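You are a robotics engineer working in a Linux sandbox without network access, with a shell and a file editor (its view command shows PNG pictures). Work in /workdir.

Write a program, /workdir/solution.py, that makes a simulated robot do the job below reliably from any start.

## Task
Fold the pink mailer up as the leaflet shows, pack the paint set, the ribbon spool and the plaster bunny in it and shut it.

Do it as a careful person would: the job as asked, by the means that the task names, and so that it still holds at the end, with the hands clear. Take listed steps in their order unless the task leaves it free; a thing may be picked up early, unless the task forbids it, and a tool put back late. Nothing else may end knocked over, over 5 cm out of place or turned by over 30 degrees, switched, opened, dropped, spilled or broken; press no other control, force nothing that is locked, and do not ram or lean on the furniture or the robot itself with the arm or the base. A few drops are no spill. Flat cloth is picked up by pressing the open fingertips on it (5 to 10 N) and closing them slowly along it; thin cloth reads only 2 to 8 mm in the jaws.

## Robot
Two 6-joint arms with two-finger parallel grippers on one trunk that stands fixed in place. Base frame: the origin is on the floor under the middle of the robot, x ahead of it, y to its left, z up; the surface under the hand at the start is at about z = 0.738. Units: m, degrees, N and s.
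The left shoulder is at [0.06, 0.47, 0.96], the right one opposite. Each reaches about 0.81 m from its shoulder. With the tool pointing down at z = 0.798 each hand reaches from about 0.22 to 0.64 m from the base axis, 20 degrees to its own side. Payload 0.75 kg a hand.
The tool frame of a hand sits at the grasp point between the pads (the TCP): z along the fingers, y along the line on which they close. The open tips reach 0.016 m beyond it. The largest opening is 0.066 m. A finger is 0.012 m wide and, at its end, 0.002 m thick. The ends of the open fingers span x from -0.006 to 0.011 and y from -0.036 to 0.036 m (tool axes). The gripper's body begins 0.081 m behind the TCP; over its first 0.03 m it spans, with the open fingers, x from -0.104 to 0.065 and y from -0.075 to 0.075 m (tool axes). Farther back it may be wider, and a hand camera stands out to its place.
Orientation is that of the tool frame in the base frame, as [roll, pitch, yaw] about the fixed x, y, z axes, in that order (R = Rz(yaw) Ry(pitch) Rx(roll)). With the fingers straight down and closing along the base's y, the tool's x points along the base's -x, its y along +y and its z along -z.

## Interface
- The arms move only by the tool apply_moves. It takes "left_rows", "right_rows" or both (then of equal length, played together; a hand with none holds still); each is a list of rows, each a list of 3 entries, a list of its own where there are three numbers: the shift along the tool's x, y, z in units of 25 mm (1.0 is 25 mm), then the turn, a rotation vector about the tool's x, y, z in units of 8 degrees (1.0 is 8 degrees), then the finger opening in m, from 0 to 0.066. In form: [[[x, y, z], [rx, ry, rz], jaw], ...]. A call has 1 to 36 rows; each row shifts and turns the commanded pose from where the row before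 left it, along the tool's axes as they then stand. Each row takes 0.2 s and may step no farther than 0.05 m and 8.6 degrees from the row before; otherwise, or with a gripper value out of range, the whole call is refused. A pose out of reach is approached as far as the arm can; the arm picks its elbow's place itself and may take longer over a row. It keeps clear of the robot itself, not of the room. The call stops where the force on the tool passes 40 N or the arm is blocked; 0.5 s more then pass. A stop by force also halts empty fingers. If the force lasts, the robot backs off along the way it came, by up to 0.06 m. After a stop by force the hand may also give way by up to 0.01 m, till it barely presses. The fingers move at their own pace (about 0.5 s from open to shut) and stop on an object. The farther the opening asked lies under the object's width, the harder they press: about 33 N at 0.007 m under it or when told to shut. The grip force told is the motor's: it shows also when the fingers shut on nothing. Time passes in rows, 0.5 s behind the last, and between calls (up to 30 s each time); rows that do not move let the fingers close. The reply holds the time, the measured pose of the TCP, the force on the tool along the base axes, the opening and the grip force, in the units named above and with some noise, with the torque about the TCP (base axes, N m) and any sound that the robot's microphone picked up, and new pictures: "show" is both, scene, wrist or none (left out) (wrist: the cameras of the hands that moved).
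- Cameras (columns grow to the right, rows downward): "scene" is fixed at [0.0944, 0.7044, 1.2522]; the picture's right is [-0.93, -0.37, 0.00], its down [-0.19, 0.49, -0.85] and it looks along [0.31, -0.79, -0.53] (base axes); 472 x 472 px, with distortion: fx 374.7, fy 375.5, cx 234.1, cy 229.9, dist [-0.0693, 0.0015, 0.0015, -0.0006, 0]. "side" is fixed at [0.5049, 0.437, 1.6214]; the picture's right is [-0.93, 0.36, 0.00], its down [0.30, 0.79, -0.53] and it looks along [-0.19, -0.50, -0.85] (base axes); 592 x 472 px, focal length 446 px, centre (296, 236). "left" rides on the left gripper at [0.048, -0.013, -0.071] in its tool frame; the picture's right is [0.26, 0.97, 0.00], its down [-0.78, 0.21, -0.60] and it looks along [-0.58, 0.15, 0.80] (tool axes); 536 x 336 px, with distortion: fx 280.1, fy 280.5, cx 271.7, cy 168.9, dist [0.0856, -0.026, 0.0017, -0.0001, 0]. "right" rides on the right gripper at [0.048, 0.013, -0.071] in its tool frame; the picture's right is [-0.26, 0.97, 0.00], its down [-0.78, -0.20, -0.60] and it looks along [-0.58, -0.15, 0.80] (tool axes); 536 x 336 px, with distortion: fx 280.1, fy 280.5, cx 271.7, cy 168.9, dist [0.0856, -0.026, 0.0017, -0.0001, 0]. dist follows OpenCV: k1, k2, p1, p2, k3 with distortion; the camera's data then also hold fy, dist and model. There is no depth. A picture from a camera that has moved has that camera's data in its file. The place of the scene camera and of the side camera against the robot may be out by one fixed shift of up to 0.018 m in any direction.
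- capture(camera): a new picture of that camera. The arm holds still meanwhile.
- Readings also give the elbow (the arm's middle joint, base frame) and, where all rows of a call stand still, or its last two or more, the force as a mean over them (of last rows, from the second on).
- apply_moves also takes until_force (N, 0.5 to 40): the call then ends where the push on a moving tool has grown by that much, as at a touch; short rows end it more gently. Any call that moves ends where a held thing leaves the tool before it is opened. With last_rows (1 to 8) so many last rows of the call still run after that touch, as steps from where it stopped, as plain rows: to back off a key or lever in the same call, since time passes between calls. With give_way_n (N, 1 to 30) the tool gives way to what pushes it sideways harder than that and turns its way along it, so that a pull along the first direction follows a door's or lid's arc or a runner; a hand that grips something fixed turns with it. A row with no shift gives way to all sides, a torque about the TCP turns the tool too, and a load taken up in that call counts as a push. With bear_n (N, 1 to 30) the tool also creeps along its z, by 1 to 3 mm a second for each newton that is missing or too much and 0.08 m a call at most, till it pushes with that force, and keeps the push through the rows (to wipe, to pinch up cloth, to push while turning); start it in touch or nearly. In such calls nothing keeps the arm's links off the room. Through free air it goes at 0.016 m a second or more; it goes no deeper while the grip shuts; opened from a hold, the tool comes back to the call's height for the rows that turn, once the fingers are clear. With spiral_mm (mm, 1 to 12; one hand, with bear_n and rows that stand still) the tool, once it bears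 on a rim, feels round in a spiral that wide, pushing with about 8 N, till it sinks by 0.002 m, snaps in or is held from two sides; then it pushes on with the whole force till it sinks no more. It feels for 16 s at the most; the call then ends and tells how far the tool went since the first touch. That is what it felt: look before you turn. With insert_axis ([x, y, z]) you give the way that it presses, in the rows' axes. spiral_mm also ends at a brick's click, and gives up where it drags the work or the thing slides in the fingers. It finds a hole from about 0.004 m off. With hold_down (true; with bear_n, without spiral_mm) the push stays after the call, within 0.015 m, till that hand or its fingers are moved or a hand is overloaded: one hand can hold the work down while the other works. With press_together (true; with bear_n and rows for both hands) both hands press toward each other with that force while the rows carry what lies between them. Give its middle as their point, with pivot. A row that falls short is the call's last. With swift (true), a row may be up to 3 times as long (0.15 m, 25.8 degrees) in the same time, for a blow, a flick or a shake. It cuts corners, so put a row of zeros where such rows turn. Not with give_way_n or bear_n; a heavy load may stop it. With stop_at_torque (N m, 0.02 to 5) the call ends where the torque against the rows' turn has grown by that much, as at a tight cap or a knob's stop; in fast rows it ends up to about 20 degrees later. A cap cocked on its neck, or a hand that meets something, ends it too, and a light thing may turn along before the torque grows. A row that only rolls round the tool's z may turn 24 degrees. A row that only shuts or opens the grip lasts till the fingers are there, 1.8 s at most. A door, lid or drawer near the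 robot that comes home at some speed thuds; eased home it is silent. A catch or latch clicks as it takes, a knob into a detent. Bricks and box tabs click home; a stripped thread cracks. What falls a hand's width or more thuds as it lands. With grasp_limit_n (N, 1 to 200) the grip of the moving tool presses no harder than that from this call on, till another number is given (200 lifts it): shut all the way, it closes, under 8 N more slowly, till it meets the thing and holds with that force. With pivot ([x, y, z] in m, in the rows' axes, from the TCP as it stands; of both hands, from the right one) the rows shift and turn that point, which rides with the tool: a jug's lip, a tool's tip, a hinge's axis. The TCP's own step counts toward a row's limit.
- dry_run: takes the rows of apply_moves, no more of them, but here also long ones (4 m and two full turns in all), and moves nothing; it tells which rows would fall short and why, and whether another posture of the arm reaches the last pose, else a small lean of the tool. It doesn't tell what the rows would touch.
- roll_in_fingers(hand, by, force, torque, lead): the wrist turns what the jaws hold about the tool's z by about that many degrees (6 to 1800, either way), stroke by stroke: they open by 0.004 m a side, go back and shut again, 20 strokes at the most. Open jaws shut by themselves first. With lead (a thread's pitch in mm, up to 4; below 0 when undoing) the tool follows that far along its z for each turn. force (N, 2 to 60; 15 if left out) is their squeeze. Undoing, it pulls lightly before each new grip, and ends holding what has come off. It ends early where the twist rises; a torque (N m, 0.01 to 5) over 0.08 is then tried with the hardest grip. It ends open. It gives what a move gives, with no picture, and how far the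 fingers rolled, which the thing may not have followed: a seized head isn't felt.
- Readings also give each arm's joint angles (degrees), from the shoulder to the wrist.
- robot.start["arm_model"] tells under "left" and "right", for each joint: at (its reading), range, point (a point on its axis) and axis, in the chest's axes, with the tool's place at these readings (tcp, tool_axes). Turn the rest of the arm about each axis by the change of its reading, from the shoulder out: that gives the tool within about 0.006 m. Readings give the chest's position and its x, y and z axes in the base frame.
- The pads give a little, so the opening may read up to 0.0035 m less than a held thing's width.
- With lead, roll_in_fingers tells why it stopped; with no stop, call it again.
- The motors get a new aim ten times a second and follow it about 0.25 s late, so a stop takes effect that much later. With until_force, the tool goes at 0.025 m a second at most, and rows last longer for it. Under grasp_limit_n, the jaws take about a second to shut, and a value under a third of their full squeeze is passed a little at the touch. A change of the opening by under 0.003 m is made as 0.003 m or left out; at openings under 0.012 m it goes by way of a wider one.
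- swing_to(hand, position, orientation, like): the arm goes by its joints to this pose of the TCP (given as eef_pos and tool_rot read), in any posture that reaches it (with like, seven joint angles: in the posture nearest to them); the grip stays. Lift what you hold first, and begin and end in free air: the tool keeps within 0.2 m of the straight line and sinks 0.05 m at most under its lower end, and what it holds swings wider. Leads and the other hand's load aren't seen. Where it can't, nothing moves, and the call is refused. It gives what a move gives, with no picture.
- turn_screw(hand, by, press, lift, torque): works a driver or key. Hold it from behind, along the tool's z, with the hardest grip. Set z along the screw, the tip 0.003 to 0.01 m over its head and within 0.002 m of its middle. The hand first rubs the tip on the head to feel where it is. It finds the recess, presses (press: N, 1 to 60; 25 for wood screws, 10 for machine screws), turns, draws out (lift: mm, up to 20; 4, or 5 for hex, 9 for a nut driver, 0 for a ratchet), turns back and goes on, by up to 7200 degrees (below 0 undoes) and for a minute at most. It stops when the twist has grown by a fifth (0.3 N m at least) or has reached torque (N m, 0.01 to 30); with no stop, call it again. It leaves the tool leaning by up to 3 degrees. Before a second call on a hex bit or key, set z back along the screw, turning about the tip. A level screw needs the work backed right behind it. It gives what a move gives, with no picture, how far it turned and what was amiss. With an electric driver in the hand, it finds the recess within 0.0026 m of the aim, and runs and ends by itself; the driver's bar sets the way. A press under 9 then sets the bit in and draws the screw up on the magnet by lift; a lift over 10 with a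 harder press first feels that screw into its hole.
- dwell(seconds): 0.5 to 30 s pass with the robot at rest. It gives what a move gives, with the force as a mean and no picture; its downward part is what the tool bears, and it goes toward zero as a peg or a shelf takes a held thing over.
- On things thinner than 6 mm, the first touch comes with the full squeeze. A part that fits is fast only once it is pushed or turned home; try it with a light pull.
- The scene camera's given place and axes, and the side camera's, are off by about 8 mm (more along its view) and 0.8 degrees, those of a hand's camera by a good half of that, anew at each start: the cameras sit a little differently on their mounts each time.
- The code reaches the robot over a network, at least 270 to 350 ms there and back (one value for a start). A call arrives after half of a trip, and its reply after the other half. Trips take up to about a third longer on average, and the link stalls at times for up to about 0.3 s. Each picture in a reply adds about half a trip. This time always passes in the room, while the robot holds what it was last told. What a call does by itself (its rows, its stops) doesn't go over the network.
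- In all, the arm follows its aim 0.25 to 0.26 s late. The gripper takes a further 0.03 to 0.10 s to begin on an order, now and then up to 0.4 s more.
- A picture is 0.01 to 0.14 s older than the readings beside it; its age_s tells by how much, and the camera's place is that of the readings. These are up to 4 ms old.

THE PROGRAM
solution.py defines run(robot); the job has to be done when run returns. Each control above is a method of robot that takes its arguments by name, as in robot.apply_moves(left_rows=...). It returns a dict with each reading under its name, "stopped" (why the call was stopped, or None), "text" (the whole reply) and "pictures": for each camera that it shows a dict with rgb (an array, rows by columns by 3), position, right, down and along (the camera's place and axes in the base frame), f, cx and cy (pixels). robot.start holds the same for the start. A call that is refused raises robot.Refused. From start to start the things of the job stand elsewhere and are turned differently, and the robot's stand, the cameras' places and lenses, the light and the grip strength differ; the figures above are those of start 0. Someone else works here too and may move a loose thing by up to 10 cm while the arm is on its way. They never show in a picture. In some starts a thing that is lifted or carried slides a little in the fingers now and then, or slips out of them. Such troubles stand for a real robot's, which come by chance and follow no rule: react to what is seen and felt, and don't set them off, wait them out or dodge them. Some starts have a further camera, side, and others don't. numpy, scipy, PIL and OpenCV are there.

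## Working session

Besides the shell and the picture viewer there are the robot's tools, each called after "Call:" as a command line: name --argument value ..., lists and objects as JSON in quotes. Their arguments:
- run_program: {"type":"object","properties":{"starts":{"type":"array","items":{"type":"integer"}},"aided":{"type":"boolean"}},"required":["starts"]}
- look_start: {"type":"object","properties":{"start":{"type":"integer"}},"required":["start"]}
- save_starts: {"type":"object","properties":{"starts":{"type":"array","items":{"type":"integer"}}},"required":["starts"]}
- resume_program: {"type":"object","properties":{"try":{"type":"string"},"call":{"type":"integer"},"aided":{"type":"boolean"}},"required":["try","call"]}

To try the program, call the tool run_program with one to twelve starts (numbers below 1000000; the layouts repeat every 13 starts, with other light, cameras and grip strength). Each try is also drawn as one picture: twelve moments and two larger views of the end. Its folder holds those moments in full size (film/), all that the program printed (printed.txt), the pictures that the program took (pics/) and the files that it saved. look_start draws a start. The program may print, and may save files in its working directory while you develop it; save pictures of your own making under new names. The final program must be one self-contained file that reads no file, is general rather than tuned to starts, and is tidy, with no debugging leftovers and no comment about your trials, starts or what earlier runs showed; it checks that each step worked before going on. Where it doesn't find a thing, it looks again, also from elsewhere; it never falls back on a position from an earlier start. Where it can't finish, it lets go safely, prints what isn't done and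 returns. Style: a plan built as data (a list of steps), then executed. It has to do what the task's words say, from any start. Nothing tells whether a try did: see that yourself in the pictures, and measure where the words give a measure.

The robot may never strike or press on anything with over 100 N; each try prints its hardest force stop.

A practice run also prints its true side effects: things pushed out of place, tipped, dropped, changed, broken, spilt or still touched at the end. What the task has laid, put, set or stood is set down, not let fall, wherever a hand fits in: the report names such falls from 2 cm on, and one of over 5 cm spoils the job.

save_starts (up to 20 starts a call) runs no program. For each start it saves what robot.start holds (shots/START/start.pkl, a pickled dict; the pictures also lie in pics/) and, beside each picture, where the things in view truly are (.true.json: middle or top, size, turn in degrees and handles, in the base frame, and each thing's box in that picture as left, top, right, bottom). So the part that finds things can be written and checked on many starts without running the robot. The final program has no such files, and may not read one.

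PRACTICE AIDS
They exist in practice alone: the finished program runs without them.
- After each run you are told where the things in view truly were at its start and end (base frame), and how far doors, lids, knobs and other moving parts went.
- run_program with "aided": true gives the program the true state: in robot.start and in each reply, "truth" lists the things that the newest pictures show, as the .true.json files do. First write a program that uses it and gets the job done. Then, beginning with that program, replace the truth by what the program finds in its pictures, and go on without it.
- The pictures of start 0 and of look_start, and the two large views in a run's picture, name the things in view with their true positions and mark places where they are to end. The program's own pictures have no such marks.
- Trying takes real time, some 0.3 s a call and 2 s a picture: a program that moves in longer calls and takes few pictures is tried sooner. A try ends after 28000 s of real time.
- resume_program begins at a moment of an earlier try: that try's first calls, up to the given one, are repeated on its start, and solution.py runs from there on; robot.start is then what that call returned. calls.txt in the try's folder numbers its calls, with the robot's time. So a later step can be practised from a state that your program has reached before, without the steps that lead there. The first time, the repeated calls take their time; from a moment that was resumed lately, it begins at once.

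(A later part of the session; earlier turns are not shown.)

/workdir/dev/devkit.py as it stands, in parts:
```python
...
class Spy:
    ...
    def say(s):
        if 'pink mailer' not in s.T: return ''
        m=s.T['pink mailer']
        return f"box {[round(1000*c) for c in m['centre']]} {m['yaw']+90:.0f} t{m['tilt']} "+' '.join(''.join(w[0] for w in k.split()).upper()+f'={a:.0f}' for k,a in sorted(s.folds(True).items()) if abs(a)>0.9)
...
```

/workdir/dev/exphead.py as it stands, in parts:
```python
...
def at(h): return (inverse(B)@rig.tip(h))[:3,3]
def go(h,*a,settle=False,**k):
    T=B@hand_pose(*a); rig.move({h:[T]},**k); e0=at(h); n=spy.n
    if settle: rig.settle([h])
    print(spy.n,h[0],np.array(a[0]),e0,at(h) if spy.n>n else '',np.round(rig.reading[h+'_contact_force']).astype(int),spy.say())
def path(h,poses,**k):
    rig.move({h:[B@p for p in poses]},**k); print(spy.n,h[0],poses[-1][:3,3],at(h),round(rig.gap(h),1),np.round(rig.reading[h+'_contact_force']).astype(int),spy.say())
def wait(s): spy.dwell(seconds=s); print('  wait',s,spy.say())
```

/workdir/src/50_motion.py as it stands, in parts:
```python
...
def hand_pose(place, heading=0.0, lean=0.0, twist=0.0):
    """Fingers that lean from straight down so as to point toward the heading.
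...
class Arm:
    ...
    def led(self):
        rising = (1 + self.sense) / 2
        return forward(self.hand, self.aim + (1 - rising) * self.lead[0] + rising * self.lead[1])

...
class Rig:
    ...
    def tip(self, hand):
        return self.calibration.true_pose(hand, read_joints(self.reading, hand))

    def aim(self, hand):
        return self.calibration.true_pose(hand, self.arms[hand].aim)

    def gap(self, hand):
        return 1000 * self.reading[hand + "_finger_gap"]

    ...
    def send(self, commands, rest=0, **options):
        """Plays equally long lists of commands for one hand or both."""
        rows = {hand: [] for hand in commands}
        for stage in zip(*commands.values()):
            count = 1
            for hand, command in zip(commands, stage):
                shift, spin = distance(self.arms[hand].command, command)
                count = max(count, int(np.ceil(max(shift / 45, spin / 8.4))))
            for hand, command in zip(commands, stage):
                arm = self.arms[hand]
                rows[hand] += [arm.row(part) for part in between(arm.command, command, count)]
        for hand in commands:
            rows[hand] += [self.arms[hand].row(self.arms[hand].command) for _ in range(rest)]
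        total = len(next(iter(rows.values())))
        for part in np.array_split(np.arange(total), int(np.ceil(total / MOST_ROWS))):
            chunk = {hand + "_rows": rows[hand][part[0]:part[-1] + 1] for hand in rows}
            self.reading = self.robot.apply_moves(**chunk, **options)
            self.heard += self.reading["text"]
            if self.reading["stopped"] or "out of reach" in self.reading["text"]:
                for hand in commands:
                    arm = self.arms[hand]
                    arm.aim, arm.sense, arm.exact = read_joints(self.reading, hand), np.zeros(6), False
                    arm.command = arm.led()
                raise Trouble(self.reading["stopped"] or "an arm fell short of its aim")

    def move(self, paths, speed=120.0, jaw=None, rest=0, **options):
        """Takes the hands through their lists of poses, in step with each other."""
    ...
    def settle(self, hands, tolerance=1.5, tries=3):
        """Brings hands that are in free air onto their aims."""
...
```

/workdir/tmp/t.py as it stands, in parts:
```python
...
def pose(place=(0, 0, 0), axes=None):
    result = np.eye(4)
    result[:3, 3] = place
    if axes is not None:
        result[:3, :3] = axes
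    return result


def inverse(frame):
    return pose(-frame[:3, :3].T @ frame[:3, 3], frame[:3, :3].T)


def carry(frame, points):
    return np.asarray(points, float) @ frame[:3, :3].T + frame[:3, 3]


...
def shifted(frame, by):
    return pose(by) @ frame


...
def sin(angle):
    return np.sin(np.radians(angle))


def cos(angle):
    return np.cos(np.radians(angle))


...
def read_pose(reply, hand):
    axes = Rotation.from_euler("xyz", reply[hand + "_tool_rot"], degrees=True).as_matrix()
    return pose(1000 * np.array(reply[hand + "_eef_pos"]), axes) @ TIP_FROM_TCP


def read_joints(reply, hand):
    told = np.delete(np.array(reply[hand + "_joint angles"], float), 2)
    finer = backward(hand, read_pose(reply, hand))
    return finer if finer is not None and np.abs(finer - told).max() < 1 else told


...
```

```bash
cd /workdir && cat src/20_pictures.py src/40_calibration.py
```

```text
# ---------------------------------------------------------------- pictures

class Picture:
    """One picture with its lens, the place told for its camera and what its colours say."""

    def __init__(self, name, data, reading):
        self.name, self.rgb = name, np.asarray(data["rgb"])
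        self.size = np.array(self.rgb.shape[1::-1])
        self.focal = np.array([data["f"], data.get("fy", data["f"])])
        self.centre = np.array([data["cx"], data["cy"]])
        self.dist = np.array(data.get("dist", np.zeros(5)), float)
        left, _, right = np.linalg.svd(np.column_stack([data["right"], data["down"], data["along"]]))
        self.told = pose(1000 * np.asarray(data["position"]), left @ right)
        self.camera = self.told
        self.joints = {hand: read_joints(reading, hand) for hand in HANDS}
        self.gaps = {hand: 1000 * reading[hand + "_finger_gap"] for hand in HANDS}
        self.mount = inverse(read_pose(reading, name)) @ self.told if name in HANDS else None
        self.smooth = cv2.GaussianBlur(self.rgb.astype(np.float32), (0, 0), 0.8)
        self.light = self.smooth.max(2)
        self.pinkness = self.smooth @ np.float32([1, -2, 1])
        self.dark = self.light < 0.33 * np.percentile(self.light, 90)
        self.pink = (self.pinkness > 0.16 * (self.light + 10)) & ~self.dark
        solid = cv2.morphologyEx(self.dark.astype(np.uint8), cv2.MORPH_OPEN, np.ones((7, 7)))
        self.hidden = cv2.dilate(solid, np.ones((11, 11))) > 0

    def project(self, points, camera=None):
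        """Pixels of points; those far out of view land far outside the picture."""
        local = carry(inverse(self.camera if camera is None else camera), points)
        depth = np.maximum(local[..., 2], np.hypot(local[..., 0], local[..., 1]) / 1.7 + 1e-6)
        x, y = local[..., 0] / depth, local[..., 1] / depth
        k1, k2, p1, p2, k3 = self.dist
        r = x * x + y * y
        gain = 1 + r * (k1 + r * (k2 + r * k3))
        bent = np.stack([x * gain + 2 * p1 * x * y + p2 * (r + 2 * x * x),
                         y * gain + 2 * p2 * x * y + p1 * (r + 2 * y * y)], -1)
        return bent * self.focal + self.centre

    def rays(self, pixels):
        lens = np.array([[self.focal[0], 0, self.centre[0]], [0, self.focal[1], self.centre[1]], [0, 0, 1]])
        flat = cv2.undistortPoints(np.array(pixels, float).reshape(-1, 1, 2), lens, self.dist)[:, 0]
        return unit(np.c_[flat, np.ones(len(flat))]) @ self.camera[:3, :3].T

    def on_level(self, pixels, height):
        rays = self.rays(pixels)
        return self.camera[:3, 3] + rays * ((height - self.camera[2, 3]) / rays[:, 2:])

    def shows(self, pixels, rim=6):
        return np.all((pixels > rim) & (pixels < self.size - 1 - rim), -1)


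def sample(image, pixels):
    return ndimage.map_coordinates(np.asarray(image, np.float32), [pixels[..., 1], pixels[..., 0]],
                                   order=1, mode="nearest")


def mask_edge(mask, skip):
    """Pixels on the edge of a mask and their outward normals."""
    rows, columns = np.nonzero(mask & ~ndimage.binary_erosion(mask, border_value=1) & ~skip)
    down, right = np.gradient(cv2.GaussianBlur(mask.astype(np.float32), (0, 0), 2))
    return np.c_[columns, rows].astype(float), -unit(np.c_[right[rows, columns], down[rows, columns]])


def edge_offsets(image, pixels, normals):
    """How far along each normal the image steps down, and by how much it does."""
    profile = sample(image, pixels[:, None] + normals[:, None] * np.linspace(-4, 4, 17)[:, None])
    high, low = profile[:, :3].mean(1), profile[:, -3:].mean(1)
    share = np.clip((profile - low[:, None]) / np.maximum(high - low, 1e-3)[:, None], 0, 1)
    return (share.mean(1) - 0.5) * 8.5, high - low


def fit(misfit, start, spread, middle=0.0, rounds=30):
    """Robust least squares, with a normal prior of that spread about the middle."""
    def residuals(x):
        r = misfit(x)
        return np.r_[np.sign(r) * np.sqrt(np.log1p(r * r)), (x - middle) / spread]

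    start = np.asarray(start, float)
    found = optimize.least_squares(lambda d: residuals(start + d), 0 * start, x_scale=spread,
                                   max_nfev=rounds, ftol=1e-5)
    return start + found.x


def nudge(six, depth):
    """A small shift and turn of a camera about the point that far ahead of it."""
    return pose(six[:3]) @ turn_about(depth * Z, six[3:])


# ---------------------------------------------------------------- calibration on the flat blank

HALF_OUTLINE = np.array([
    (-117.5, 0), (-118.8, 5), (-122.5, 8.7), (-127.5, 10), (-127.5, 91), (-125.5, 91.5), (-124, 120),
    (-110, 145), (-66, 145), (-62, 141), (-60.3, 141), (-60.3, 163.7), (-55.5, 163.7), (-53, 237.2),
    (-40, 237.2), (-39, 238.5), (-23, 238.5), (-22, 237.2), (22, 237.2), (23, 238.5), (39, 238.5),
    (40, 237.2), (53, 237.2), (55.5, 163.7), (60.3, 163.7), (60.3, 141), (62, 141), (66, 145),
    (110, 145), (124, 120), (125.5, 91.5), (128, 91), (128, 84), (130.7, 84), (133.7, 97), (140.2, 110),
    (150.2, 122), (165, 134.2), (178.5, 142.3), (214, 142.3), (234, 84), (242, 83), (242, 78.2),
    (286, 77.5), (293, 76), (299, 71.7), (303, 66), (304.5, 59), (304.5, 0)])
OUTLINE = np.vstack([HALF_OUTLINE, HALF_OUTLINE[-2:0:-1] * (1, -1)])
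TABLE_ROUGHLY = 739.0


def outline_points(spacing=3.0):
    """Points along the upper edge of the flat blank, and the edge's direction at each."""
    points, directions = [], []
    for a, b in zip(OUTLINE, np.roll(OUTLINE, -1, 0)):
        length = np.linalg.norm(b - a)
        if length > 6:
            for t in np.linspace(2, length - 2, int(length / spacing)):
                points.append([*(a + unit(b - a) * t), CARD])
                directions.append([*unit(b - a), 0])
    return np.array(points), np.array(directions)


EDGE_POINTS, EDGE_DIRECTIONS = outline_points()


def search_blank(picture, table, cell=5.0):
    """The flat blank's rough pose, and the share of it that the picture confirms."""
    xs, ys = np.arange(-250, 1050, cell), np.arange(-750, 750, cell)
    pixels = picture.project(np.stack([*np.meshgrid(xs, ys), np.full((len(ys), len(xs)), table + CARD)], -1))
    seen = picture.shows(pixels, 0) * (1 - sample(picture.dark, pixels))
    evidence = (seen * (2 * sample(picture.pink, pixels) - 1)).astype(np.float32)
    radius, best = int(345 / cell), (-np.inf, None)
    for yaw in range(-180, 180, 3):
        shape = np.zeros((2 * radius + 1,) * 2, np.float32)
        corners = OUTLINE @ turn(yaw * Z)[:2, :2].T / cell + radius
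        cv2.fillPoly(shape, [np.round(corners * 16).astype(np.int32)], 1.0, shift=4)
        _, score, _, (i, j) = cv2.minMaxLoc(cv2.matchTemplate(evidence, shape / shape.sum(), cv2.TM_CCORR))
        if score > best[0]:
            best = score, level_pose(xs[i + radius], ys[j + radius], table, yaw)
    return best


@dataclass
class EdgeMatch:
    """Points of the blank's outline and where a picture shows them."""
    picture: Picture
    points: np.ndarray
    pixels: np.ndarray
    normals: np.ndarray

    def misfit(self, blank, camera):
        return ((self.picture.project(carry(blank, self.points), camera) - self.pixels) * self.normals).sum(1)


def match_blank(picture, blank, widths=(20, 14, 10, 7, 5, 3, 2)):
    """Pulls the outline onto the pink edges of a picture; None if it does not fit them."""
    edge, outward = mask_edge(picture.pink, picture.hidden)
    if len(edge) < 100:
        return None
    spread, six = np.array([10, 10, 10, 3, 3, 3.0]), np.zeros(6)

    def drawn():
        camera = picture.camera @ nudge(six, 90)
        pixels = picture.project(carry(blank, EDGE_POINTS), camera)
        along = unit(picture.project(carry(blank, EDGE_POINTS + 0.1 * EDGE_DIRECTIONS), camera) - pixels)
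        return pixels, along[:, ::-1] * (1, -1)

    def refit(match, width):
        return fit(lambda x: match.misfit(blank, picture.camera @ nudge(x, 90)) / width, six, spread, rounds=8)

    for width in widths:
        pixels, normals = drawn()
        gap, nearest = cKDTree(np.c_[pixels, 2 * width * normals]).query(np.c_[edge, 2 * width * outward][::2])
        near = gap < 4 * width
        six = refit(EdgeMatch(picture, EDGE_POINTS[nearest[near]], edge[::2][near], normals[nearest[near]]), width / 2)
    for _ in range(3):
        pixels, normals = drawn()
        offset, step = edge_offsets(picture.pinkness, pixels, normals)
        clear = picture.shows(pixels) & (sample(picture.hidden, pixels) < 0.1)
        good = clear & (step > 0.5 * np.median(picture.pinkness[picture.pink]))
        if good.sum() < max(60, 0.5 * clear.sum()):
            return None
        match = EdgeMatch(picture, EDGE_POINTS[good], (pixels + normals * offset[:, None])[good], normals[good])
        six = refit(match, 0.7)
    return match if np.median(np.abs(match.misfit(blank, picture.camera @ nudge(six, 90)))) < 0.5 else None


def finger_end(side, gap):
    """Corners of the last 30 mm of a finger, in the hand's frame."""
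    return np.array([(x, side * (gap / 2 + y), z) for xs, ys, z in
                     (((-5, 5), (0, 1.5), 0), ((-14.9, 11.4), (2.55, 13.6), -30)) for x in xs for y in ys])


def outside_by(corners, pixels):
    """Signed distance of pixels from the convex hull of the corners."""
    hull = corners[cv2.convexHull(corners.astype(np.float32), returnPoints=False)[:, 0]]
    normals = unit(np.roll(hull, -1, 0) - hull)[:, ::-1] * (1, -1)
    return ((pixels[:, None] - hull) * normals).sum(2).max(1)


class FingerMatch:
    """The edges of a hand's own fingertips, which stay put in all pictures of its camera."""

    def __init__(self, pictures):
        self.picture = first = pictures[0]
        self.ends = [finger_end(side, first.gaps[first.name]) for side in (1, -1)]
        red = np.percentile([picture.smooth[..., 0] for picture in pictures], 60, axis=0)
        black = red < 0.6 * np.percentile(red, 80)
        labels = ndimage.label(black)[0]
        edge, outward = mask_edge(black & np.isin(labels, labels[-1]), np.zeros_like(black))
        edge += outward * edge_offsets(-red, edge, outward)[0][:, None]
        self.edges, self.six = [], np.zeros(6)
        tips = [first.project(end[:4].mean(0), first.mount) for end in self.ends]
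        for end, tip in zip(self.ends, tips):
            near = edge[np.linalg.norm(edge - tip, axis=1) < 75]
            if len(near) < 30:
                raise Trouble(f"the {first.name} camera does not show the fingertips")
            ahead = near @ unit(tip - first.project(end[4:].mean(0), first.mount))
            self.edges.append(edge[np.linalg.norm(edge - near[ahead.argmax()], axis=1) < 55])
        for width in (20, 5, 1):
            self.six = fit(lambda x: self.misfit(x) / width, self.six, np.array([5, 5, 5, 0.1, 0.1, 0.1]))

    def misfit(self, six):
        mount = self.picture.mount @ nudge(six, 90)
        return np.concatenate([outside_by(self.picture.project(end, mount), edge)
                               for end, edge in zip(self.ends, self.edges)])


class Calibration:
    """How the joints and the cameras truly differ from their readings."""

    SPREAD = {"blank": [50, 50, 8, 20], "scene": [9, 9, 12, 0.7, 0.7, 0.7], "side": [9, 9, 12, 0.7, 0.7, 0.7],
              "left": [4, 4, 4, 0.35, 0.35, 0.35], "right": [4, 4, 4, 0.35, 0.35, 0.35],
              "left joints": [1, 1, 1, 2, 2, 2], "right joints": [1, 1, 1, 2, 2, 2]}

    def __init__(self):
        self.values = {name: np.zeros(len(spread)) for name, spread in self.SPREAD.items()}
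        self.matches, self.fingers = [], {}

    @property
    def blank(self):
        return level_pose(*self.values["blank"])

    def true_pose(self, hand, joints):
        return forward(hand, joints + self.values[hand + " joints"])

    def joints_for(self, hand, tip):
        joints = backward(hand, tip)
        return None if joints is None else joints - self.values[hand + " joints"]

    def camera(self, picture, values=None):
        values, name = values or self.values, picture.name
        if name not in HANDS:
            return picture.told @ nudge(values[name], 0)
        return forward(name, picture.joints[name] + values[name + " joints"]) @ picture.mount @ nudge(values[name], 90)

    def errors(self):
        return np.array([np.median(np.abs(m.misfit(self.blank, self.camera(m.picture)))) for m in self.matches])

    def solve(self, widths=(10, 2)):
        cuts = np.cumsum([len(spread) for spread in self.SPREAD.values()])[:-1]
        spread = np.concatenate(list(self.SPREAD.values()))
        middle = np.zeros(len(spread))
        middle[:4] = *self.values["blank"][:2], TABLE_ROUGHLY, self.values["blank"][3]

        def misfit(x):
            values = dict(zip(self.SPREAD, np.split(x, cuts)))
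            blank = level_pose(*values["blank"])
            return np.concatenate([m.misfit(blank, self.camera(m.picture, values))[::2] for m in self.matches]
                                  + [match.misfit(values[hand]) for hand, match in self.fingers.items()])

        for width in widths:
            found = fit(lambda x: misfit(x) / width, np.concatenate(list(self.values.values())), spread, middle, 12)
            self.values = dict(zip(self.SPREAD, np.split(found, cuts)))
```

```bash
cd /workdir && cat mk out dev/devkit.py dev/exphead.py dev/exp.py dev/exp1.py
```

```text
#!/bin/bash
cd /workdir; cat src/[1-5]* dev/devkit.py dev/exphead.py dev/exp.py > solution.py; python3 -c "import solution"
#!/bin/bash
d=$(ls -dt /workdir/runs/*/ | head -1); echo $d; grep -v '^$' $d/printed.txt | cut -c1-${1:-240}

# ================= dev only
import pickle, os, traceback
np.set_printoptions(precision=1,suppress=True,linewidth=220)
class Spy:
    """logs calls"""
    def __init__(s,robot,n=0):
        s.r=robot; s.start=robot.start; s.Refused=robot.Refused; s.n=n; s.log=[]; s.T={}; s.seen={}; s.note(robot.start); s.rig=None
    def note(s,rep):
        for t in rep.get('truth',[]): k=t['name'].replace('pink mailer ',''); s.T[k]=t; s.seen[k]=s.n
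    def __getattr__(s,name):
        f=getattr(s.r,name)
        def call(**kw):
            rep=f(**kw); s.n+=1; s.note(rep)
            s.log.append(dict(n=s.n,call=name,rep={k:v for k,v in rep.items() if k!='pictures'},arms={h:(a.aim.copy(),a.sense.copy(),a.command.copy()) for h,a in s.rig.arms.items()}))
            for l in rep['text'].split('\n'):
                if not l.startswith(('t:','left_','right_','chest','taken','truth')) and 'joints allow' not in l: print('   !',s.n,l[:260])
            return rep
        return call
    def box(s):
        m=s.T['pink mailer']; return level_pose(*(1000*np.array(m['centre'])-[0,0,1.5]),m['yaw']+90)
    def folds(s,fresh=False): return {k:t['now'] for k,t in s.T.items() if 'now' in t and (not fresh or s.seen[k]==s.n)}
    def say(s):
        if 'pink mailer' not in s.T: return ''
        m=s.T['pink mailer']
        return f"box {[round(1000*c) for c in m['centre']]} {m['yaw']+90:.0f} t{m['tilt']} "+' '.join(''.join(w[0] for w in k.split()).upper()+f'={a:.0f}' for k,a in sorted(s.folds(True).items()) if abs(a)>0.9)
def dump_state(rig,name,**extra):
    pickle.dump(dict(n=rig.robot.n,values=rig.calibration.values,arms={h:dict(a.__dict__) for h,a in rig.arms.items()},cams=rig.fixed_cameras,T=rig.robot.T,reading={k:v for k,v in rig.reading.items() if k!='pictures'},**extra),open(f'state_{name}.pkl','wb'))
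    print('== state',name,'at call',rig.robot.n)
def make_rig(robot,state=None):
    if state: robot.start.update({k:v for k,v in state['reading'].items() if k not in robot.start})
    spy=Spy(robot,state['n'] if state else 0); rig=Rig(spy); spy.rig=rig
    if state:
        rig.calibration.values=state['values']; rig.fixed_cameras=state['cams']
        for h,a in rig.arms.items(): a.__dict__.update(state['arms'][h])
        for k,t in state['T'].items():
            if k not in spy.T and 'truth' in robot.start: spy.T[k]=t; spy.seen[k]=0
    return rig
def run(robot):
    global rig,spy,B
    st=pickle.load(open('/workdir/runs/'+STATE,'rb')); rig=make_rig(robot,st); spy=rig.robot; B=st.get('B',rig.calibration.blank)
    try: body()
    except Exception: print(traceback.format_exc()[-700:])
    pickle.dump(spy.log,open('log.pkl','wb')); print('\n'*3000)
def at(h): return (inverse(B)@rig.tip(h))[:3,3]
def go(h,*a,settle=False,**k):
    T=B@hand_pose(*a); rig.move({h:[T]},**k); e0=at(h); n=spy.n
    if settle: rig.settle([h])
    print(spy.n,h[0],np.array(a[0]),e0,at(h) if spy.n>n else '',np.round(rig.reading[h+'_contact_force']).astype(int),spy.say())
def path(h,poses,**k):
    rig.move({h:[B@p for p in poses]},**k); print(spy.n,h[0],poses[-1][:3,3],at(h),round(rig.gap(h),1),np.round(rig.reading[h+'_contact_force']).astype(int),spy.say())
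def wait(s): spy.dwell(seconds=s); print('  wait',s,spy.say())
STATE='004_start9/state_cal.pkl'
def F(p,gap,lean=7):
    return hand_pose(p,-90,lean,180)@pose((0,-gap/2,0))
def low(h):
    T=inverse(B)@rig.tip(h); g=rig.gap(h)/2
    return carry(T,[(x,y,0) for x in(-5,5) for y in (-g-1.5,g+1.5)])[:,2].min()
def hook(u,edge,hinge,angles):
    path('left',[F((u,edge+5,30),66)],jaw=66); path('left',[F((u,edge+5,7),66)],speed=50); rig.settle(['left'])
    for i in range(8):
        z=low('left'); print('   low',round(z,2))
        if z<1.3: break
        rig.move({'left':[shifted(rig.aim('left'),(0,0,-max(0.4,0.7*(z-0.9))))]},speed=20)
    rig.move({'left':[rig.aim('left')]},jaw=0,grasp_limit_n=4,rest=3)
    g=rig.gap('left'); R=edge-hinge; print(g,at('left'),low('left'),rig.reading['left_grasp_force'])
    for a in angles: path('left',[F((u,hinge+R*cos(a),1+R*sin(a)),g,7+0.5*a)],speed=40)
def body():
    o=(90,10,-90)
    go('right',(0,-50,40),*o,jaw=50,settle=True); go('right',(0,-50,-5),*o,speed=30)
    u=85
    hook(u,145,90,(8,20,35,50))
    path('left',[F((u,145,60),66,30)],jaw=66); path('left',[F((u,210,60),66,30)]); wait(10)
    o=(-90,30,180)
    H=lambda v,w: hand_pose((u,v,w),*o)
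    A=lambda *aa: [H(94+40*cos(a),1.5+40*sin(a)) for a in aa]
    path('left',[H(170,40)],jaw=0,grasp_limit_n=200); path('left',[H(160,6)])
    for aa,t in (((10,20,50,90),0),((90,120),0),((90,120),10),((90,120,150),0)):
        path('left',A(*aa),speed=50)
        if t: wait(t)
        path('left',[H(90,40),H(150,40)]); wait(10)
    wait(30);wait(30)
    u=0
    hook(u,237,165.5,(8,20,35,50))
    path('left',[F((u,230,70),66,30)],jaw=66); path('left',[F((u,290,60),66,30)]); wait(10)
    path('left',[H(260,40)],jaw=0,grasp_limit_n=200); path('left',[H(250,6)])
    for v,z in ((200,6),(175,7),(160,10),(150,20),(130,35),(110,45),(97,50),(75,45),(160,40)): path('left',[H(v,z)],speed=40)
VIEWS=[((0,200,230),-90,0,90),((70,110,150),0,10,130),((0,130,130),-130,25,60),((10,60,130),-60,15,180),((100,160,140),-150,20,20),((-10,170,120),-10,25,150),((40,190,150),150,12,80)]
def calibrate(rig):
    C=rig.calibration
    home={h:[mirrored(h,hand_pose((330,300,980),0,0,120))] for h in HANDS}
    rig.move(home,speed=200)
    for h in HANDS: rig.anchor(h)
    P=[rig.look(n) for n in rig.fixed_cameras]
    found=[search_blank(p,TABLE_ROUGHLY) for p in P]
    B=max(found,key=lambda f:f[0])[1]; C.values['blank']=np.r_[B[:3,3],yaw_of(B)]
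    for p,f in zip(P,found): C.matches.append(match_blank(p,f[1],(7,5,3,2)))
    for h in HANDS:
        ps=[]
        for v in VIEWS:
            T=shifted(mirrored(h,hand_pose(*v)),(320,0,739))
            if not rig.reaches(h,T): print('skip',h,v); continue
            rig.move({h:[T]},speed=150,rest=1); e=(rig.tip(h)-rig.aim(h))[:3,3]; rig.settle([h],tries=0)
            p=rig.look(h); ps.append(p); M=match_blank(p,C.blank if len(ps)>1 else search_blank(p,TABLE_ROUGHLY)[1]); print(h,v,e,M and len(M.points))
            if M: C.matches.append(M); C.solve()
        C.fingers[h]=FingerMatch(ps); C.values[h]=C.fingers[h].six; C.solve()
        rig.move({h:home[h]},speed=200)
    print(C.errors(),C.values)
def run(robot):
    rig=make_rig(robot); spy=rig.robot
    try:
        calibrate(rig); dump_state(rig,'cal')
        print(os.getcwd(),os.path.exists('/workdir/NOTES.md'))
        B=rig.calibration.blank
        def go(h,*a,settle=False,**k):
            T=B@hand_pose(*a); rig.move({h:[T]},**k); e0=(inverse(B)@rig.tip(h))[:3,3]; n=spy.n
            if settle: rig.settle([h])
            print(spy.n,h,a[0],e0,(inverse(B)@rig.tip(h))[:3,3] if spy.n>n else '',rig.reading[h+'_contact_force'],spy.say())
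        o=(90,10,-90)
        go('right',(0,-50,40),*o,jaw=50,settle=True); go('right',(0,-50,10),*o,settle=True,speed=50); go('right',(0,-50,-7),*o,speed=30)
        o=(-110,25,180)
        go('left',(0,252,40),*o,jaw=0,settle=True); go('left',(0,252,8),*o,settle=True,speed=50); go('left',(0,252,-2),*o,speed=30)
        for v in (244,239,236,233): go('left',(0,v,-1),*o,speed=30)
        for v,w in ((232,3),(231,8),(228,14),(222,20),(205,20),(180,15),(150,15)): go('left',(0,v,w),*o,speed=30)
        rig.look('scene')
        for a in (30,45,60,30,10): go('left',(0,93+60*cos(a),60*sin(a)),*o,speed=50)
        go('left',(0,260,10),*o,speed=50); spy.dwell(seconds=20); print(spy.say())
    except Exception: traceback.print_exc(file=__import__('sys').stdout)
    pickle.dump(spy.log,open('log.pkl','wb')); print('\n'*3000)
```

View /workdir/start0/pics/000_side.png

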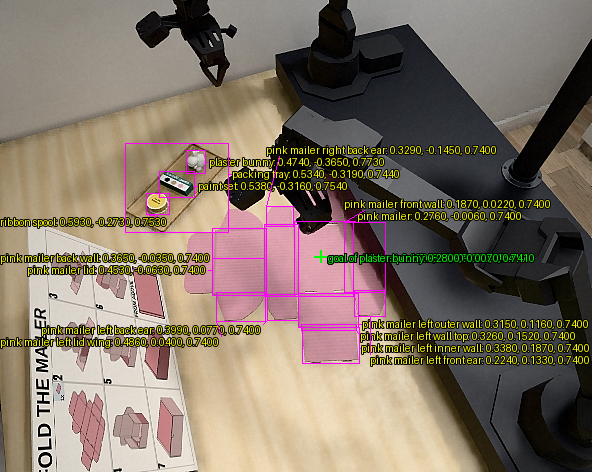

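View /workdir/start0/pics/000_scene.png

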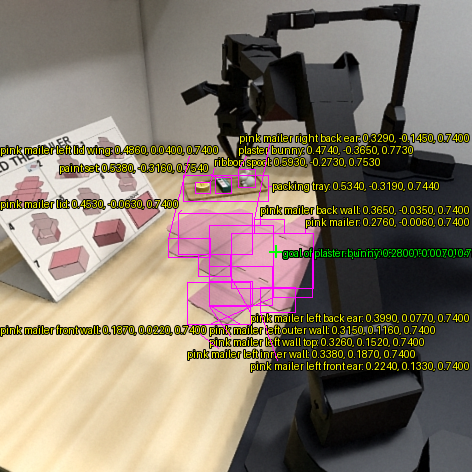

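```bash
cd /workdir && ./out 200 | head -60; ls tmp pics shots/9 shots/9/pics; cat runs/008_start9/calls.txt | tail -20
```

```text
/workdir/runs/008_start9/
37 r [  0 -50  40] [ -1.  -51.4  38.8] [  0.8 -50.4  39.2] [-4 -7  3] box [335, -19, 742] 13 t0 
38 r [  0 -50  -5] [ -0.1 -49.3   3.8]  [ -6 -10  18] box [336, -18, 742] 13 t0 
39 l [ 85.  117.2  34. ] [ 81.2 117.   34. ] 65.9 [-7  7  2] box [336, -18, 742] 13 t0 
40 l [ 85.  117.2  11. ] [ 81.8 116.1  12. ] 65.9 [0 0 3] box [336, -18, 742] 13 t0 
   low 6.7
   low 3.4
   low 0.9
44.5 [ 88.1 123.3   2.6] -0.07502587510371539 1.8
45 l [ 85.  122.6  12.9] [ 89.  129.7   8.8] 30.4 [ 8 -4 -5] box [337, -18, 742] 12 t0 LBE=6
46 l [ 85.  120.4  26.3] [ 91.1 129.6  22.2] 24.0 [ 6 -3 -3] box [338, -18, 742] 11 t0 LBE=20
47 l [ 85.  114.8  41.8] [ 92.  121.8  44.9] 2.2 [1 2 0] box [339, -18, 742] 11 t0 LBE=52
   ! 48 stopped in row 2 (left hand): the held thing left the tool; the commanded pose is now the measured one
                    ~~~~^^^^^^^^^^^^^^^^^^^^^^^^^^^^^^^^^^^^^^^^^^^^^^^^^^^^^^^^^^^^^^
  File "solution.py", line 675, in path
    rig.move({h:[B@p for p in poses]},**k); print(spy.n,h[0],poses[-1][:3,3],at(h),round(rig.gap(h),1),np.round(rig.reading[h+'_contact_force']).astype(int),spy.say())
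    ~~~~~~~~^^^^^^^^^^^^^^^^^^^^^^^^^^^^^^
  File "solution.py", line 607, in move
    self.send(commands, rest, **options)
    ~~~~~~~~~^^^^^^^^^^^^^^^^^^^^^^^^^^^
  File "solution.py", line 585, in send
    raise Trouble(self.reading["stopped"] or "an arm fell short of its aim")
<run_path>.Trouble: stopped in row 2 (left hand): the held thing left the tool; the commanded pose is now the measured one
pics:

shots/9:
pics
start.pkl

shots/9/pics:
000_left.json
000_left.png
000_left.true.json
000_right.json
000_right.png
000_right.true.json
000_scene.json
000_scene.png
000_scene.true.json
000_side.json
000_side.png
000_side.true.json

tmp:
a.png
b.png
cal.pkl
cal2.pkl
leaf.png
mont.py
t.py
t2.py
29 63.3 s apply_moves
30 63.7 s capture
31 69.3 s apply_moves
32 69.7 s capture
33 74.0 s apply_moves
34 74.4 s capture
35 78.1 s apply_moves
36 81.6 s apply_moves
37 82.8 s apply_moves
38 85.3 s apply_moves
39 88.6 s apply_moves
40 90.0 s apply_moves
41 91.3 s apply_moves
42 92.6 s apply_moves
43 93.7 s apply_moves
44 100.1 s apply_moves
45 101.9 s apply_moves
46 103.2 s apply_moves
47 105.8 s apply_moves
48 107.6 s apply_moves
```

View /workdir/tmp/leaf.png

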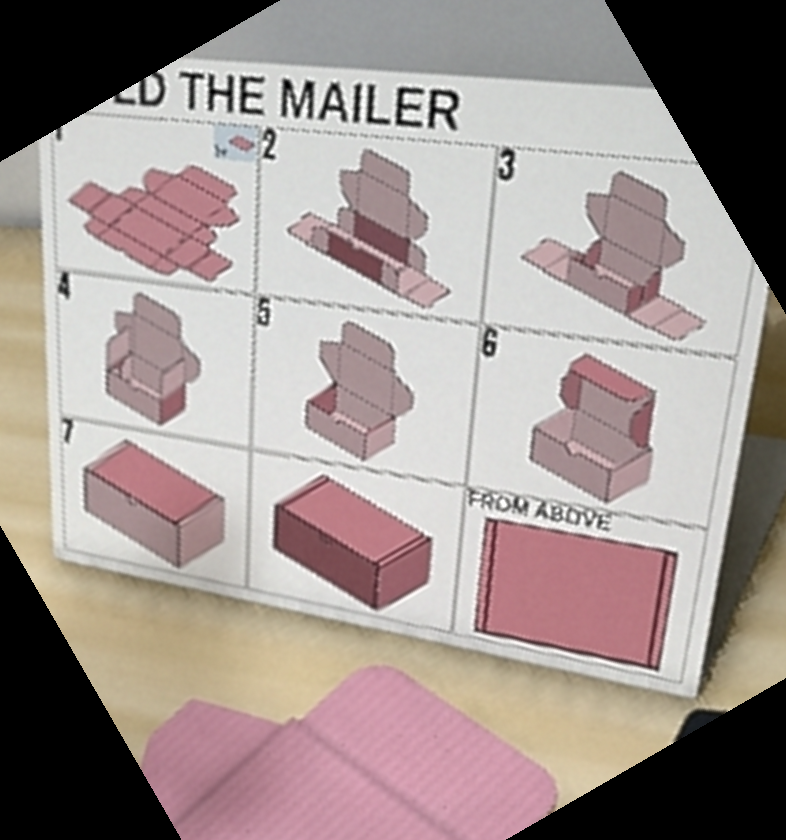

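```bash
cd /workdir && cat shots/9/pics/000_side.true.json | python3 -c "
import json,sys
d=json.load(sys.stdin)
for t in (d if isinstance(d,list) else d.get('things',d)): print(t)
" | cut -c1-420
```

```text
{'name': 'pink mailer', 'centre': [0.335, -0.019, 0.742], 'size': [0.186, 0.118, 0.003], 'yaw': -77.0, 'tilt': 0, 'foot_top_z': [0.741, 0.744], 'box': [228, 273, 336, 367]}
{'name': 'paint set', 'centre': [0.558, -0.388, 0.757], 'size': [0.08, 0.03, 0.022], 'yaw': -171.0, 'tilt': 0, 'foot_top_z': [0.746, 0.768], 'box': [337, 170, 369, 196]}
{'name': 'pink mailer inside', 'top': [0.339, -0.018, 0.744], 'size': [0.142, 0.091], 'yaw': -77.0}
{'name': 'ribbon spool', 'centre': [0.55, -0.318, 0.756], 'size': [0.048, 0.048, 0.02], 'yaw': -174.0, 'tilt': 0, 'foot_top_z': [0.746, 0.766], 'box': [324, 186, 343, 205]}
{'name': 'plaster bunny', 'centre': [0.566, -0.468, 0.776], 'size': [0.058, 0.037, 0.059], 'yaw': -84.0, 'tilt': 0, 'foot_top_z': [0.746, 0.805], 'box': [365, 156, 382, 179]}
{'name': 'pink mailer back wall', 'centre': [0.426, 0.001, 0.742], 'moves': 'turns', 'axis': [0.22, -0.98, 0.0], 'pivot': [0.393, -0.007, 0.742], 'now': -0.0, 'shut_open': [90.0, 0.0], 'box': [206, 257, 292, 328]}
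{'name': 'pink mailer left outer wall', 'centre': [0.307, 0.106, 0.742], 'moves': 'turns', 'axis': [0.98, 0.22, 0.0], 'pivot': [0.315, 0.072, 0.742], 'now': -0.0, 'shut_open': [90.0, 0.0], 'box': [199, 329, 271, 395]}
{'name': 'pink mailer left back ear', 'centre': [0.4, 0.114, 0.742], 'handles': [[0.391, 0.133, 0.742]], 'moves': 'turns', 'axis': [0.98, 0.22, 0.0], 'pivot': [0.407, 0.089, 0.742], 'now': 0.0, 'shut_open': [90.0, 0.0], 'box': [190, 308, 228, 344]}
{'name': 'pink mailer front wall', 'centre': [0.244, -0.04, 0.742], 'moves': 'turns', 'axis': [-0.22, 0.98, 0.0], 'pivot': [0.277, -0.032, 0.742], 'now': 0.0, 'shut_open': [90.0, 0.0], 'box': [273, 305, 362, 381]}
{'name': 'pink mailer left wall top', 'centre': [0.299, 0.143, 0.742], 'moves': 'turns', 'axis': [0.98, 0.22, 0.0], 'pivot': [0.3, 0.139, 0.742], 'now': 0.0, 'shut_open': [90.0, 0.0], 'box': [198, 354, 242, 395]}
{'name': 'pink mailer left front ear', 'centre': [0.22, 0.074, 0.742], 'handles': [[0.219, 0.095, 0.742]], 'moves': 'turns', 'axis': [0.98, 0.22, 0.0], 'pivot': [0.223, 0.048, 0.742], 'now': -0.0, 'shut_open': [90.0, 0.0], 'box': [254, 367, 291, 399]}
{'name': 'pink mailer right outer wall', 'centre': [0.363, -0.144, 0.742], 'moves': 'turns', 'axis': [-0.98, -0.22, 0.0], 'pivot': [0.355, -0.11, 0.742], 'now': -0.0, 'shut_open': [90.0, 0.0], 'box': [293, 255, 357, 304]}
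{'name': 'pink mailer right back ear', 'centre': [0.45, -0.113, 0.742], 'handles': [[0.451, -0.134, 0.742]], 'moves': 'turns', 'axis': [-0.98, -0.22, 0.0], 'pivot': [0.446, -0.087, 0.742], 'now': 0.0, 'shut_open': [90.0, 0.0], 'box': [270, 248, 306, 273]}
{'name': 'pink mailer lid', 'centre': [0.516, 0.021, 0.742], 'moves': 'turns', 'axis': [0.22, -0.98, 0.0], 'pivot': [0.46, 0.008, 0.742], 'now': -0.0, 'shut_open': [90.0, 0.0], 'box': [178, 240, 266, 305]}
{'name': 'pink mailer left inner wall', 'centre': [0.291, 0.179, 0.742], 'handles': [[0.285, 0.205, 0.742]], 'moves': 'turns', 'axis': [0.98, 0.22, 0.0], 'pivot': [0.298, 0.146, 0.742], 'now': 0.0, 'shut_open': [90.0, 0.0], 'box': [170, 356, 240, 423]}
{'name': 'pink mailer right front ear', 'centre': [0.27, -0.153, 0.742], 'handles': [[0.279, -0.172, 0.742]], 'moves': 'turns', 'axis': [-0.98, -0.22, 0.0], 'pivot': [0.262, -0.128, 0.742], 'now': -0.0, 'shut_open': [90.0, 0.0], 'box': [336, 290, 371, 324]}
```

```bash
cd /workdir && python3 - <<'E'
import re
s=open('src/50_motion.py').read()
s=s.replace("""                    arm.aim, arm.sense, arm.exact = read_joints(self.reading, hand), np.zeros(6), False
                    arm.command = arm.led()
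""","""                    arm.aim, arm.sense, arm.exact = read_joints(self.reading, hand), np.zeros(6), False
                    arm.command = read_pose(self.reading, hand)
""")
open('src/50_motion.py','w').write(s)
E
cat > dev/exp.py <<'E'
STATE='004_start9/state_cal.pkl'
def F(p,gap,lean=7):
    return hand_pose(p,-90,lean,180)@pose((0,-gap/2,0))
def low(h):
    T=inverse(B)@rig.tip(h); g=rig.gap(h)/2
    return carry(T,[(x,y,0) for x in(-5,5) for y in (-g-1.5,g+1.5)])[:,2].min()
def tpath(*a,**k):
    try: path(*a,**k)
    except Trouble as e: print('TROUBLE',e,spy.say())
def hook(u,edge):
    path('left',[F((u,edge+5,30),50,12)],jaw=50); path('left',[F((u,edge+5,7),50,12)],speed=50); rig.settle(['left'])
    for i in range(8):
        z=low('left'); print('   low',round(z,2))
        if z<1.3: break
        rig.move({'left':[shifted(rig.aim('left'),(0,0,-max(0.4,0.7*(z-0.9))))]},speed=20)
    rig.move({'left':[rig.aim('left')]},jaw=32,rest=1)
    print(rig.gap('left'),at('left'),low('left'),rig.reading['left_grasp_force'],rig.reading['left_contact_force'],spy.say())
def body():
    global F
    o=(90,10,-90)
    go('right',(0,-50,40),*o,jaw=50,settle=True); go('right',(0,-50,-5),*o,speed=30)
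    u=85
    def hook(u,edge):
        path('left',[F((u,edge+4,30),66)],jaw=66); path('left',[F((u,edge+4,7),66)],speed=50); rig.settle(['left'])
        for i in range(8):
            z=low('left'); print('   low',round(z,2))
            if z<1.1: break
            rig.move({'left':[shifted(rig.aim('left'),(0,0,-max(0.4,0.7*(z-0.6))))]},speed=20)
        print(at('left'))
        rig.move({'left':[rig.aim('left')]},jaw=50,rest=1)
        print(rig.gap('left'),at('left'),low('left'),rig.reading['left_grasp_force'],rig.reading['left_contact_force'],spy.say())
    hook(u,145)
    for a in (8,20,35,50): tpath('left',[F((u,90+51*cos(a),1+55*sin(a)),50,7+0.5*a)],speed=40)
    tpath('left',[F((u,145,60),50,30)]); path('left',[F((u,210,60),66,30)]); wait(10)
    o=(-90,30,180)
    H=lambda v,w: hand_pose((u,v,w),*o)
    A=lambda *aa: [H(90+40*cos(a)+3*sin(a),1.5+40*sin(a)-2*cos(a)) for a in aa]
    path('left',[H(170,40)],jaw=0); path('left',[H(160,6)])
    for aa,t in (((10,20,50,90),0),((90,120),0),((90,120),10),((90,120,150),0)):
        tpath('left',A(*aa),speed=50)
        if t: wait(t)
        tpath('left',[H(90,40),H(150,40)]); wait(10)
    wait(30);wait(30)
    u=0
    path('left',[hand_pose((40,240,60),*o)])
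    hook(u,237.2)
    for a,r in ((4,140),(10,138),(20,136),(30,134),(45,131),(60,128),(75,125)): tpath('left',[F((u,93.3+r*cos(a),1+r*sin(a)),50,7+0.2*a)],speed=40)
    tpath('left',[F((u,260,120),50,20)]); wait(10)
E
./mk
```

```text
(no output)
```

Call:
resume_program --try "004_start9" --call 35 --aided true

```text
start 9: the program ran to its end; ended at 292 s after 54 calls; force stops 0; side effects: kit box is still touched; picture: runs/009_start9/film.png
truly, at the start (base frame, m): pink mailer middle [0.335, -0.019, 0.742], turned -77.0 degrees; paint set middle [0.558, -0.388, 0.757], turned -171.0 degrees; pink mailer inside top [0.339, -0.018, 0.744], turned -77.0 degrees; ribbon spool middle [0.55, -0.318, 0.756], turned -174.0 degrees; plaster bunny middle [0.566, -0.468, 0.776], turned -84.0 degrees; pink mailer back wall middle [0.426, 0.001, 0.742], turned to -0.0 degrees (shut 90.0, open 0.0); pink mailer left outer wall middle [0.307, 0.106, 0.742], turned to -0.0 degrees (shut 90.0, open 0.0); pink mailer left back ear middle [0.4, 0.114, 0.742], turned to 0.0 degrees (shut 90.0, open 0.0); pink mailer front wall middle [0.244, -0.04, 0.742], turned to 0.0 degrees (shut 90.0, open 0.0); pink mailer left wall top middle [0.299, 0.143, 0.742], turned to 0.0 degrees (shut 90.0, open 0.0); pink mailer left front ear middle [0.22, 0.074, 0.742], turned to -0.0 degrees (shut 90.0, open 0.0); pink mailer right outer wall middle [0.363, -0.144, 0.742], turned to -0.0 degrees (shut 90.0, open 0.0); pink mailer right back ear middle [0.45, -0.113, 0.742], turned to 0.0 degrees (shut 90.0, open 0.0); pink mailer lid middle [0.516, 0.021, 0.742], turned to -0.0 degrees (shut 90.0, open 0.0); pink mailer left inner wall middle [0.291, 0.179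, 0.742], turned to 0.0 degrees (shut 90.0, open 0.0); pink mailer right front ear middle [0.27, -0.153, 0.742], turned to -0.0 degrees (shut 90.0, open 0.0)
truly, at the end (base frame, m): pink mailer middle [0.339, -0.018, 0.742], turned -79.0 degrees; paint set middle [0.558, -0.388, 0.757], turned -171.0 degrees; pink mailer inside top [0.343, -0.017, 0.744], turned -79.0 degrees; ribbon spool middle [0.55, -0.318, 0.756], turned -174.0 degrees; plaster bunny middle [0.566, -0.468, 0.776], turned -84.0 degrees; pink mailer right outer wall middle [0.365, -0.143, 0.743], turned to 0.0 degrees (shut 90.0, open 0.0); pink mailer front wall middle [0.248, -0.036, 0.743], turned to 0.0 degrees (shut 90.0, open 0.0); pink mailer back wall middle [0.431, 0.001, 0.742], turned to -0.0 degrees (shut 90.0, open 0.0); pink mailer right front ear middle [0.272, -0.15, 0.743], turned to 0.0 degrees (shut 90.0, open 0.0); pink mailer right back ear middle [0.453, -0.113, 0.743], turned to 0.0 degrees (shut 90.0, open 0.0); pink mailer right wall top middle [0.372, -0.18, 0.743], turned to -0.0 degrees (shut 90.0, open 0.0); pink mailer left inner wall middle [0.299, 0.181, 0.745], turned to -1.6 degrees (shut 90.0, open 0.0); pink mailer right inner wall middle [0.379, -0.217, 0.743], turned to -0.0 degrees (shut 90.0, open 0.0); pink mailer left wall top middle [0.307, 0.145, 0.743], turned to 4.4 degrees (shut 90.0, open 0.0); pink mailer left outer wall middle [0.314, 0.108, 0.742], turned to -0.0 degrees (shut 90.0, open 0.0); pink mailer left front ear middle [0.226, 0.078, 0.743], turned to 0.0 degrees (shut 90.0, open 0.0)
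truly, parts that move: pink mailer back wall turns from 90 (shut) to 0 (open) degrees: -0 at the start, -0 to -0 on the way, -0 at the end; pink mailer left outer wall turns from 90 (shut) to 0 (open) degrees: -0 at the start, -0 to 13.4 on the way, -0 at the end; pink mailer left back ear turns from 90 (shut) to 0 (open) degrees: 0 at the start, 0 to 7.1 on the way, 0.2 at the end; pink mailer front wall turns from 90 (shut) to 0 (open) degrees: 0 at the start, 0 to 0 on the way, 0 at the end; pink mailer left wall top turns from 90 (shut) to 0 (open) degrees: 0 at the start, 0 to 19.9 on the way, 4.4 at the end; pink mailer left front ear turns from 90 (shut) to 0 (open) degrees: -0 at the start, -0 to -0 on the way, 0 at the end; pink mailer right outer wall turns from 90 (shut) to 0 (open) degrees: -0 at the start, -0 to -0 on the way, 0 at the end; pink mailer right back ear turns from 90 (shut) to 0 (open) degrees: 0 at the start, 0 to 0 on the way, 0 at the end
```

```bash
cd /workdir && ./out 200
```

```text
/workdir/runs/009_start9/
36 r [  0 -50  40] [ -0.4 -50.6  39.1]  [-6 -7  2] box [335, -19, 742] 13 t0 
37 r [  0 -50  -5] [  0.3 -49.4   3.6]  [ -6 -10  19] box [336, -17, 742] 13 t0 
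38 l [ 85.  116.2  34. ] [ 82.7 116.8  33.8] 65.9 [-6  6  3] box [336, -17, 742] 13 t0 
39 l [ 85.  116.2  11. ] [ 83.  115.9  12.1] 65.9 [ 2 -1  3] box [336, -17, 742] 13 t0 
   low 7.31
   low 3.95
   low 1.21
   low 1.21
   low 0.75
[ 85.8 114.8   5.1]
50.6 [ 88.6 119.8   3.1] 0.08605658419980422 1.1 [-3.9, 5.8, 4.3] box [337, -18, 742] 12 t0 
47 l [ 85.  116.   13.4] [ 88.6 119.9  11.6] 50.6 [ 7 -6 -4] box [337, -18, 742] 12 t0 LBE=7
48 l [ 85.  114.   27.1] [ 88.4 115.2  27.3] 49.9 [ 7 -7 -5] box [337, -18, 742] 12 t0 
49 l [ 85.  109.   42.9] [ 85.3 108.4  43.3] 49.9 [ 6 -7 -4] box [337, -18, 742] 12 t0 
50 l [ 85.  101.6  56.4] [ 85.8 101.   57. ] 49.9 [ 6 -7 -4] box [337, -18, 742] 12 t0 
51 l [ 85.  123.3  72.5] [ 87.4 122.1  74.2] 49.9 [ 6 -6 -4] box [337, -18, 742] 12 t0 
52 l [ 85.  181.4  76.5] [ 89.1 180.4  79.9] 49.9 [ 7 -5 -4] box [338, -18, 742] 12 t0 
  wait 10 box [338, -18, 742] 12 t0 
54 l [ 85. 170.  40.] [ 84.  171.9  41.1] 0.0 [-5  4  4] box [338, -18, 742] 12 t0 
55 l [ 85. 160.   6.] [ 84.3 161.1   6.8] 0.0 [-4  3  5] box [338, -18, 742] 12 t0 
56 l [85.  93.  41.5] [85.9 94.7 41. ] 0.0 [-6  6  3] box [338, -18, 742] 12 t0 
57 l [ 85. 150.  40.] [ 87.4 148.8  42.6] 0.0 [ 6 -5 -5] box [338, -18, 742] 12 t0 
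  wait 10 box [338, -17, 742] 12 t0 
59 l [85.  72.6 37.1] [86.1 74.2 36.6] 0.0 [-6  7  3] box [338, -17, 742] 12 t0 
60 l [ 85. 150.  40.] [ 87.6 149.8  42.9] 0.0 [ 8 -5 -4] box [338, -17, 742] 12 t0 
  wait 10 box [338, -17, 742] 12 t0 
62 l [85.  72.6 37.1] [85.7 75.  37.2] 0.0 [-7  6  2] box [338, -17, 742] 12 t0 
  wait 10 box [338, -17, 742] 12 t0 
64 l [ 85. 150.  40.] [ 87.3 149.6  42.9] 0.0 [ 7 -6 -4] box [338, -17, 742] 12 t0 
  wait 10 box [338, -17, 742] 12 t0 
66 l [85.  56.9 23.2] [84.4 59.6 23.6] 0.0 [-5  6  2] box [338, -17, 742] 12 t0 
67 l [ 85. 150.  40.] [ 87.3 149.5  42.8] 0.0 [ 7 -5 -4] box [338, -17, 742] 12 t0 
  wait 10 box [338, -17, 742] 12 t0 
  wait 30 box [338, -17, 742] 12 t0 
  wait 30 box [338, -17, 742] 12 t0 
71 l [ 40. 240.  60.] [ 44.3 239.2  65. ] 0.0 [ 5 -5 -4] box [338, -17, 742] 12 t0 
72 l [ -0.  208.4  34. ] [ -0.4 208.8  36. ] 65.9 [-4  6  1] box [338, -17, 742] 12 t0 
73 l [ -0.  208.4  11. ] [ -0.9 208.4  13.8] 65.9 [0 0 3] box [338, -17, 742] 12 t0 
   low 6.71
   low 2.64
   low 1.57
   low 1.14
   low 0.64
[  0.8 207.7   5. ]
51.2 [  0.6 211.7   3.2] 0.06249738884242051 2.5 [-2.1, 5.0, 5.3] box [338, -17, 742] 12 t0 
81 l [ -0.  208.2  14.2] [  3.2 211.   14.8] 50.9 [ 3 -2 -4] box [339, -18, 742] 11 t0 LIW=2 LOW=2 LWT=2
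82 l [ -0.  204.5  28.9] [  3.7 208.2  29.4] 51.2 [ 2  0 -5] box [339, -18, 742] 11 t0 LIW=7 LOW=3 LWT=7
83 l [ -0.  196.6  52.3] [  3.8 199.9  53.9] 50.9 [-2  3 -4] box [339, -18, 742] 11 t0 LIW=13 LOW=8 LWT=13
84 l [ -0.  185.   73.6] [  3.8 187.8  75.9] 50.6 [-1  3 -5] box [339, -18, 742] 11 t0 LIW=15 LOW=13 LWT=20
85 l [ -0.  161.9 100.5] [  2.1 161.  104.1] 49.9 [ 0  0 -6] box [339, -18, 742] 11 t0 LIW=-2 LWT=4
86 l [ -0.  133.7 120. ] [  0.5 134.1 118.6] 49.9 [-4  6  1] box [339, -18, 742] 11 t0 LIW=-2 LWT=4
87 l [ -0.  102.5 131.1] [  1.1 103.6 129.4] 49.9 [-4  7  1] box [339, -18, 742] 11 t0 LIW=-2 LWT=4
88 l [ -0.  236.5 128.6] [  2.6 233.5 135.2] 49.9 [ 4 -5 -3] box [339, -18, 742] 11 t0 LIW=-2 LWT=4
  wait 10 box [339, -18, 742] 11 t0 LIW=-2 LWT=4
```

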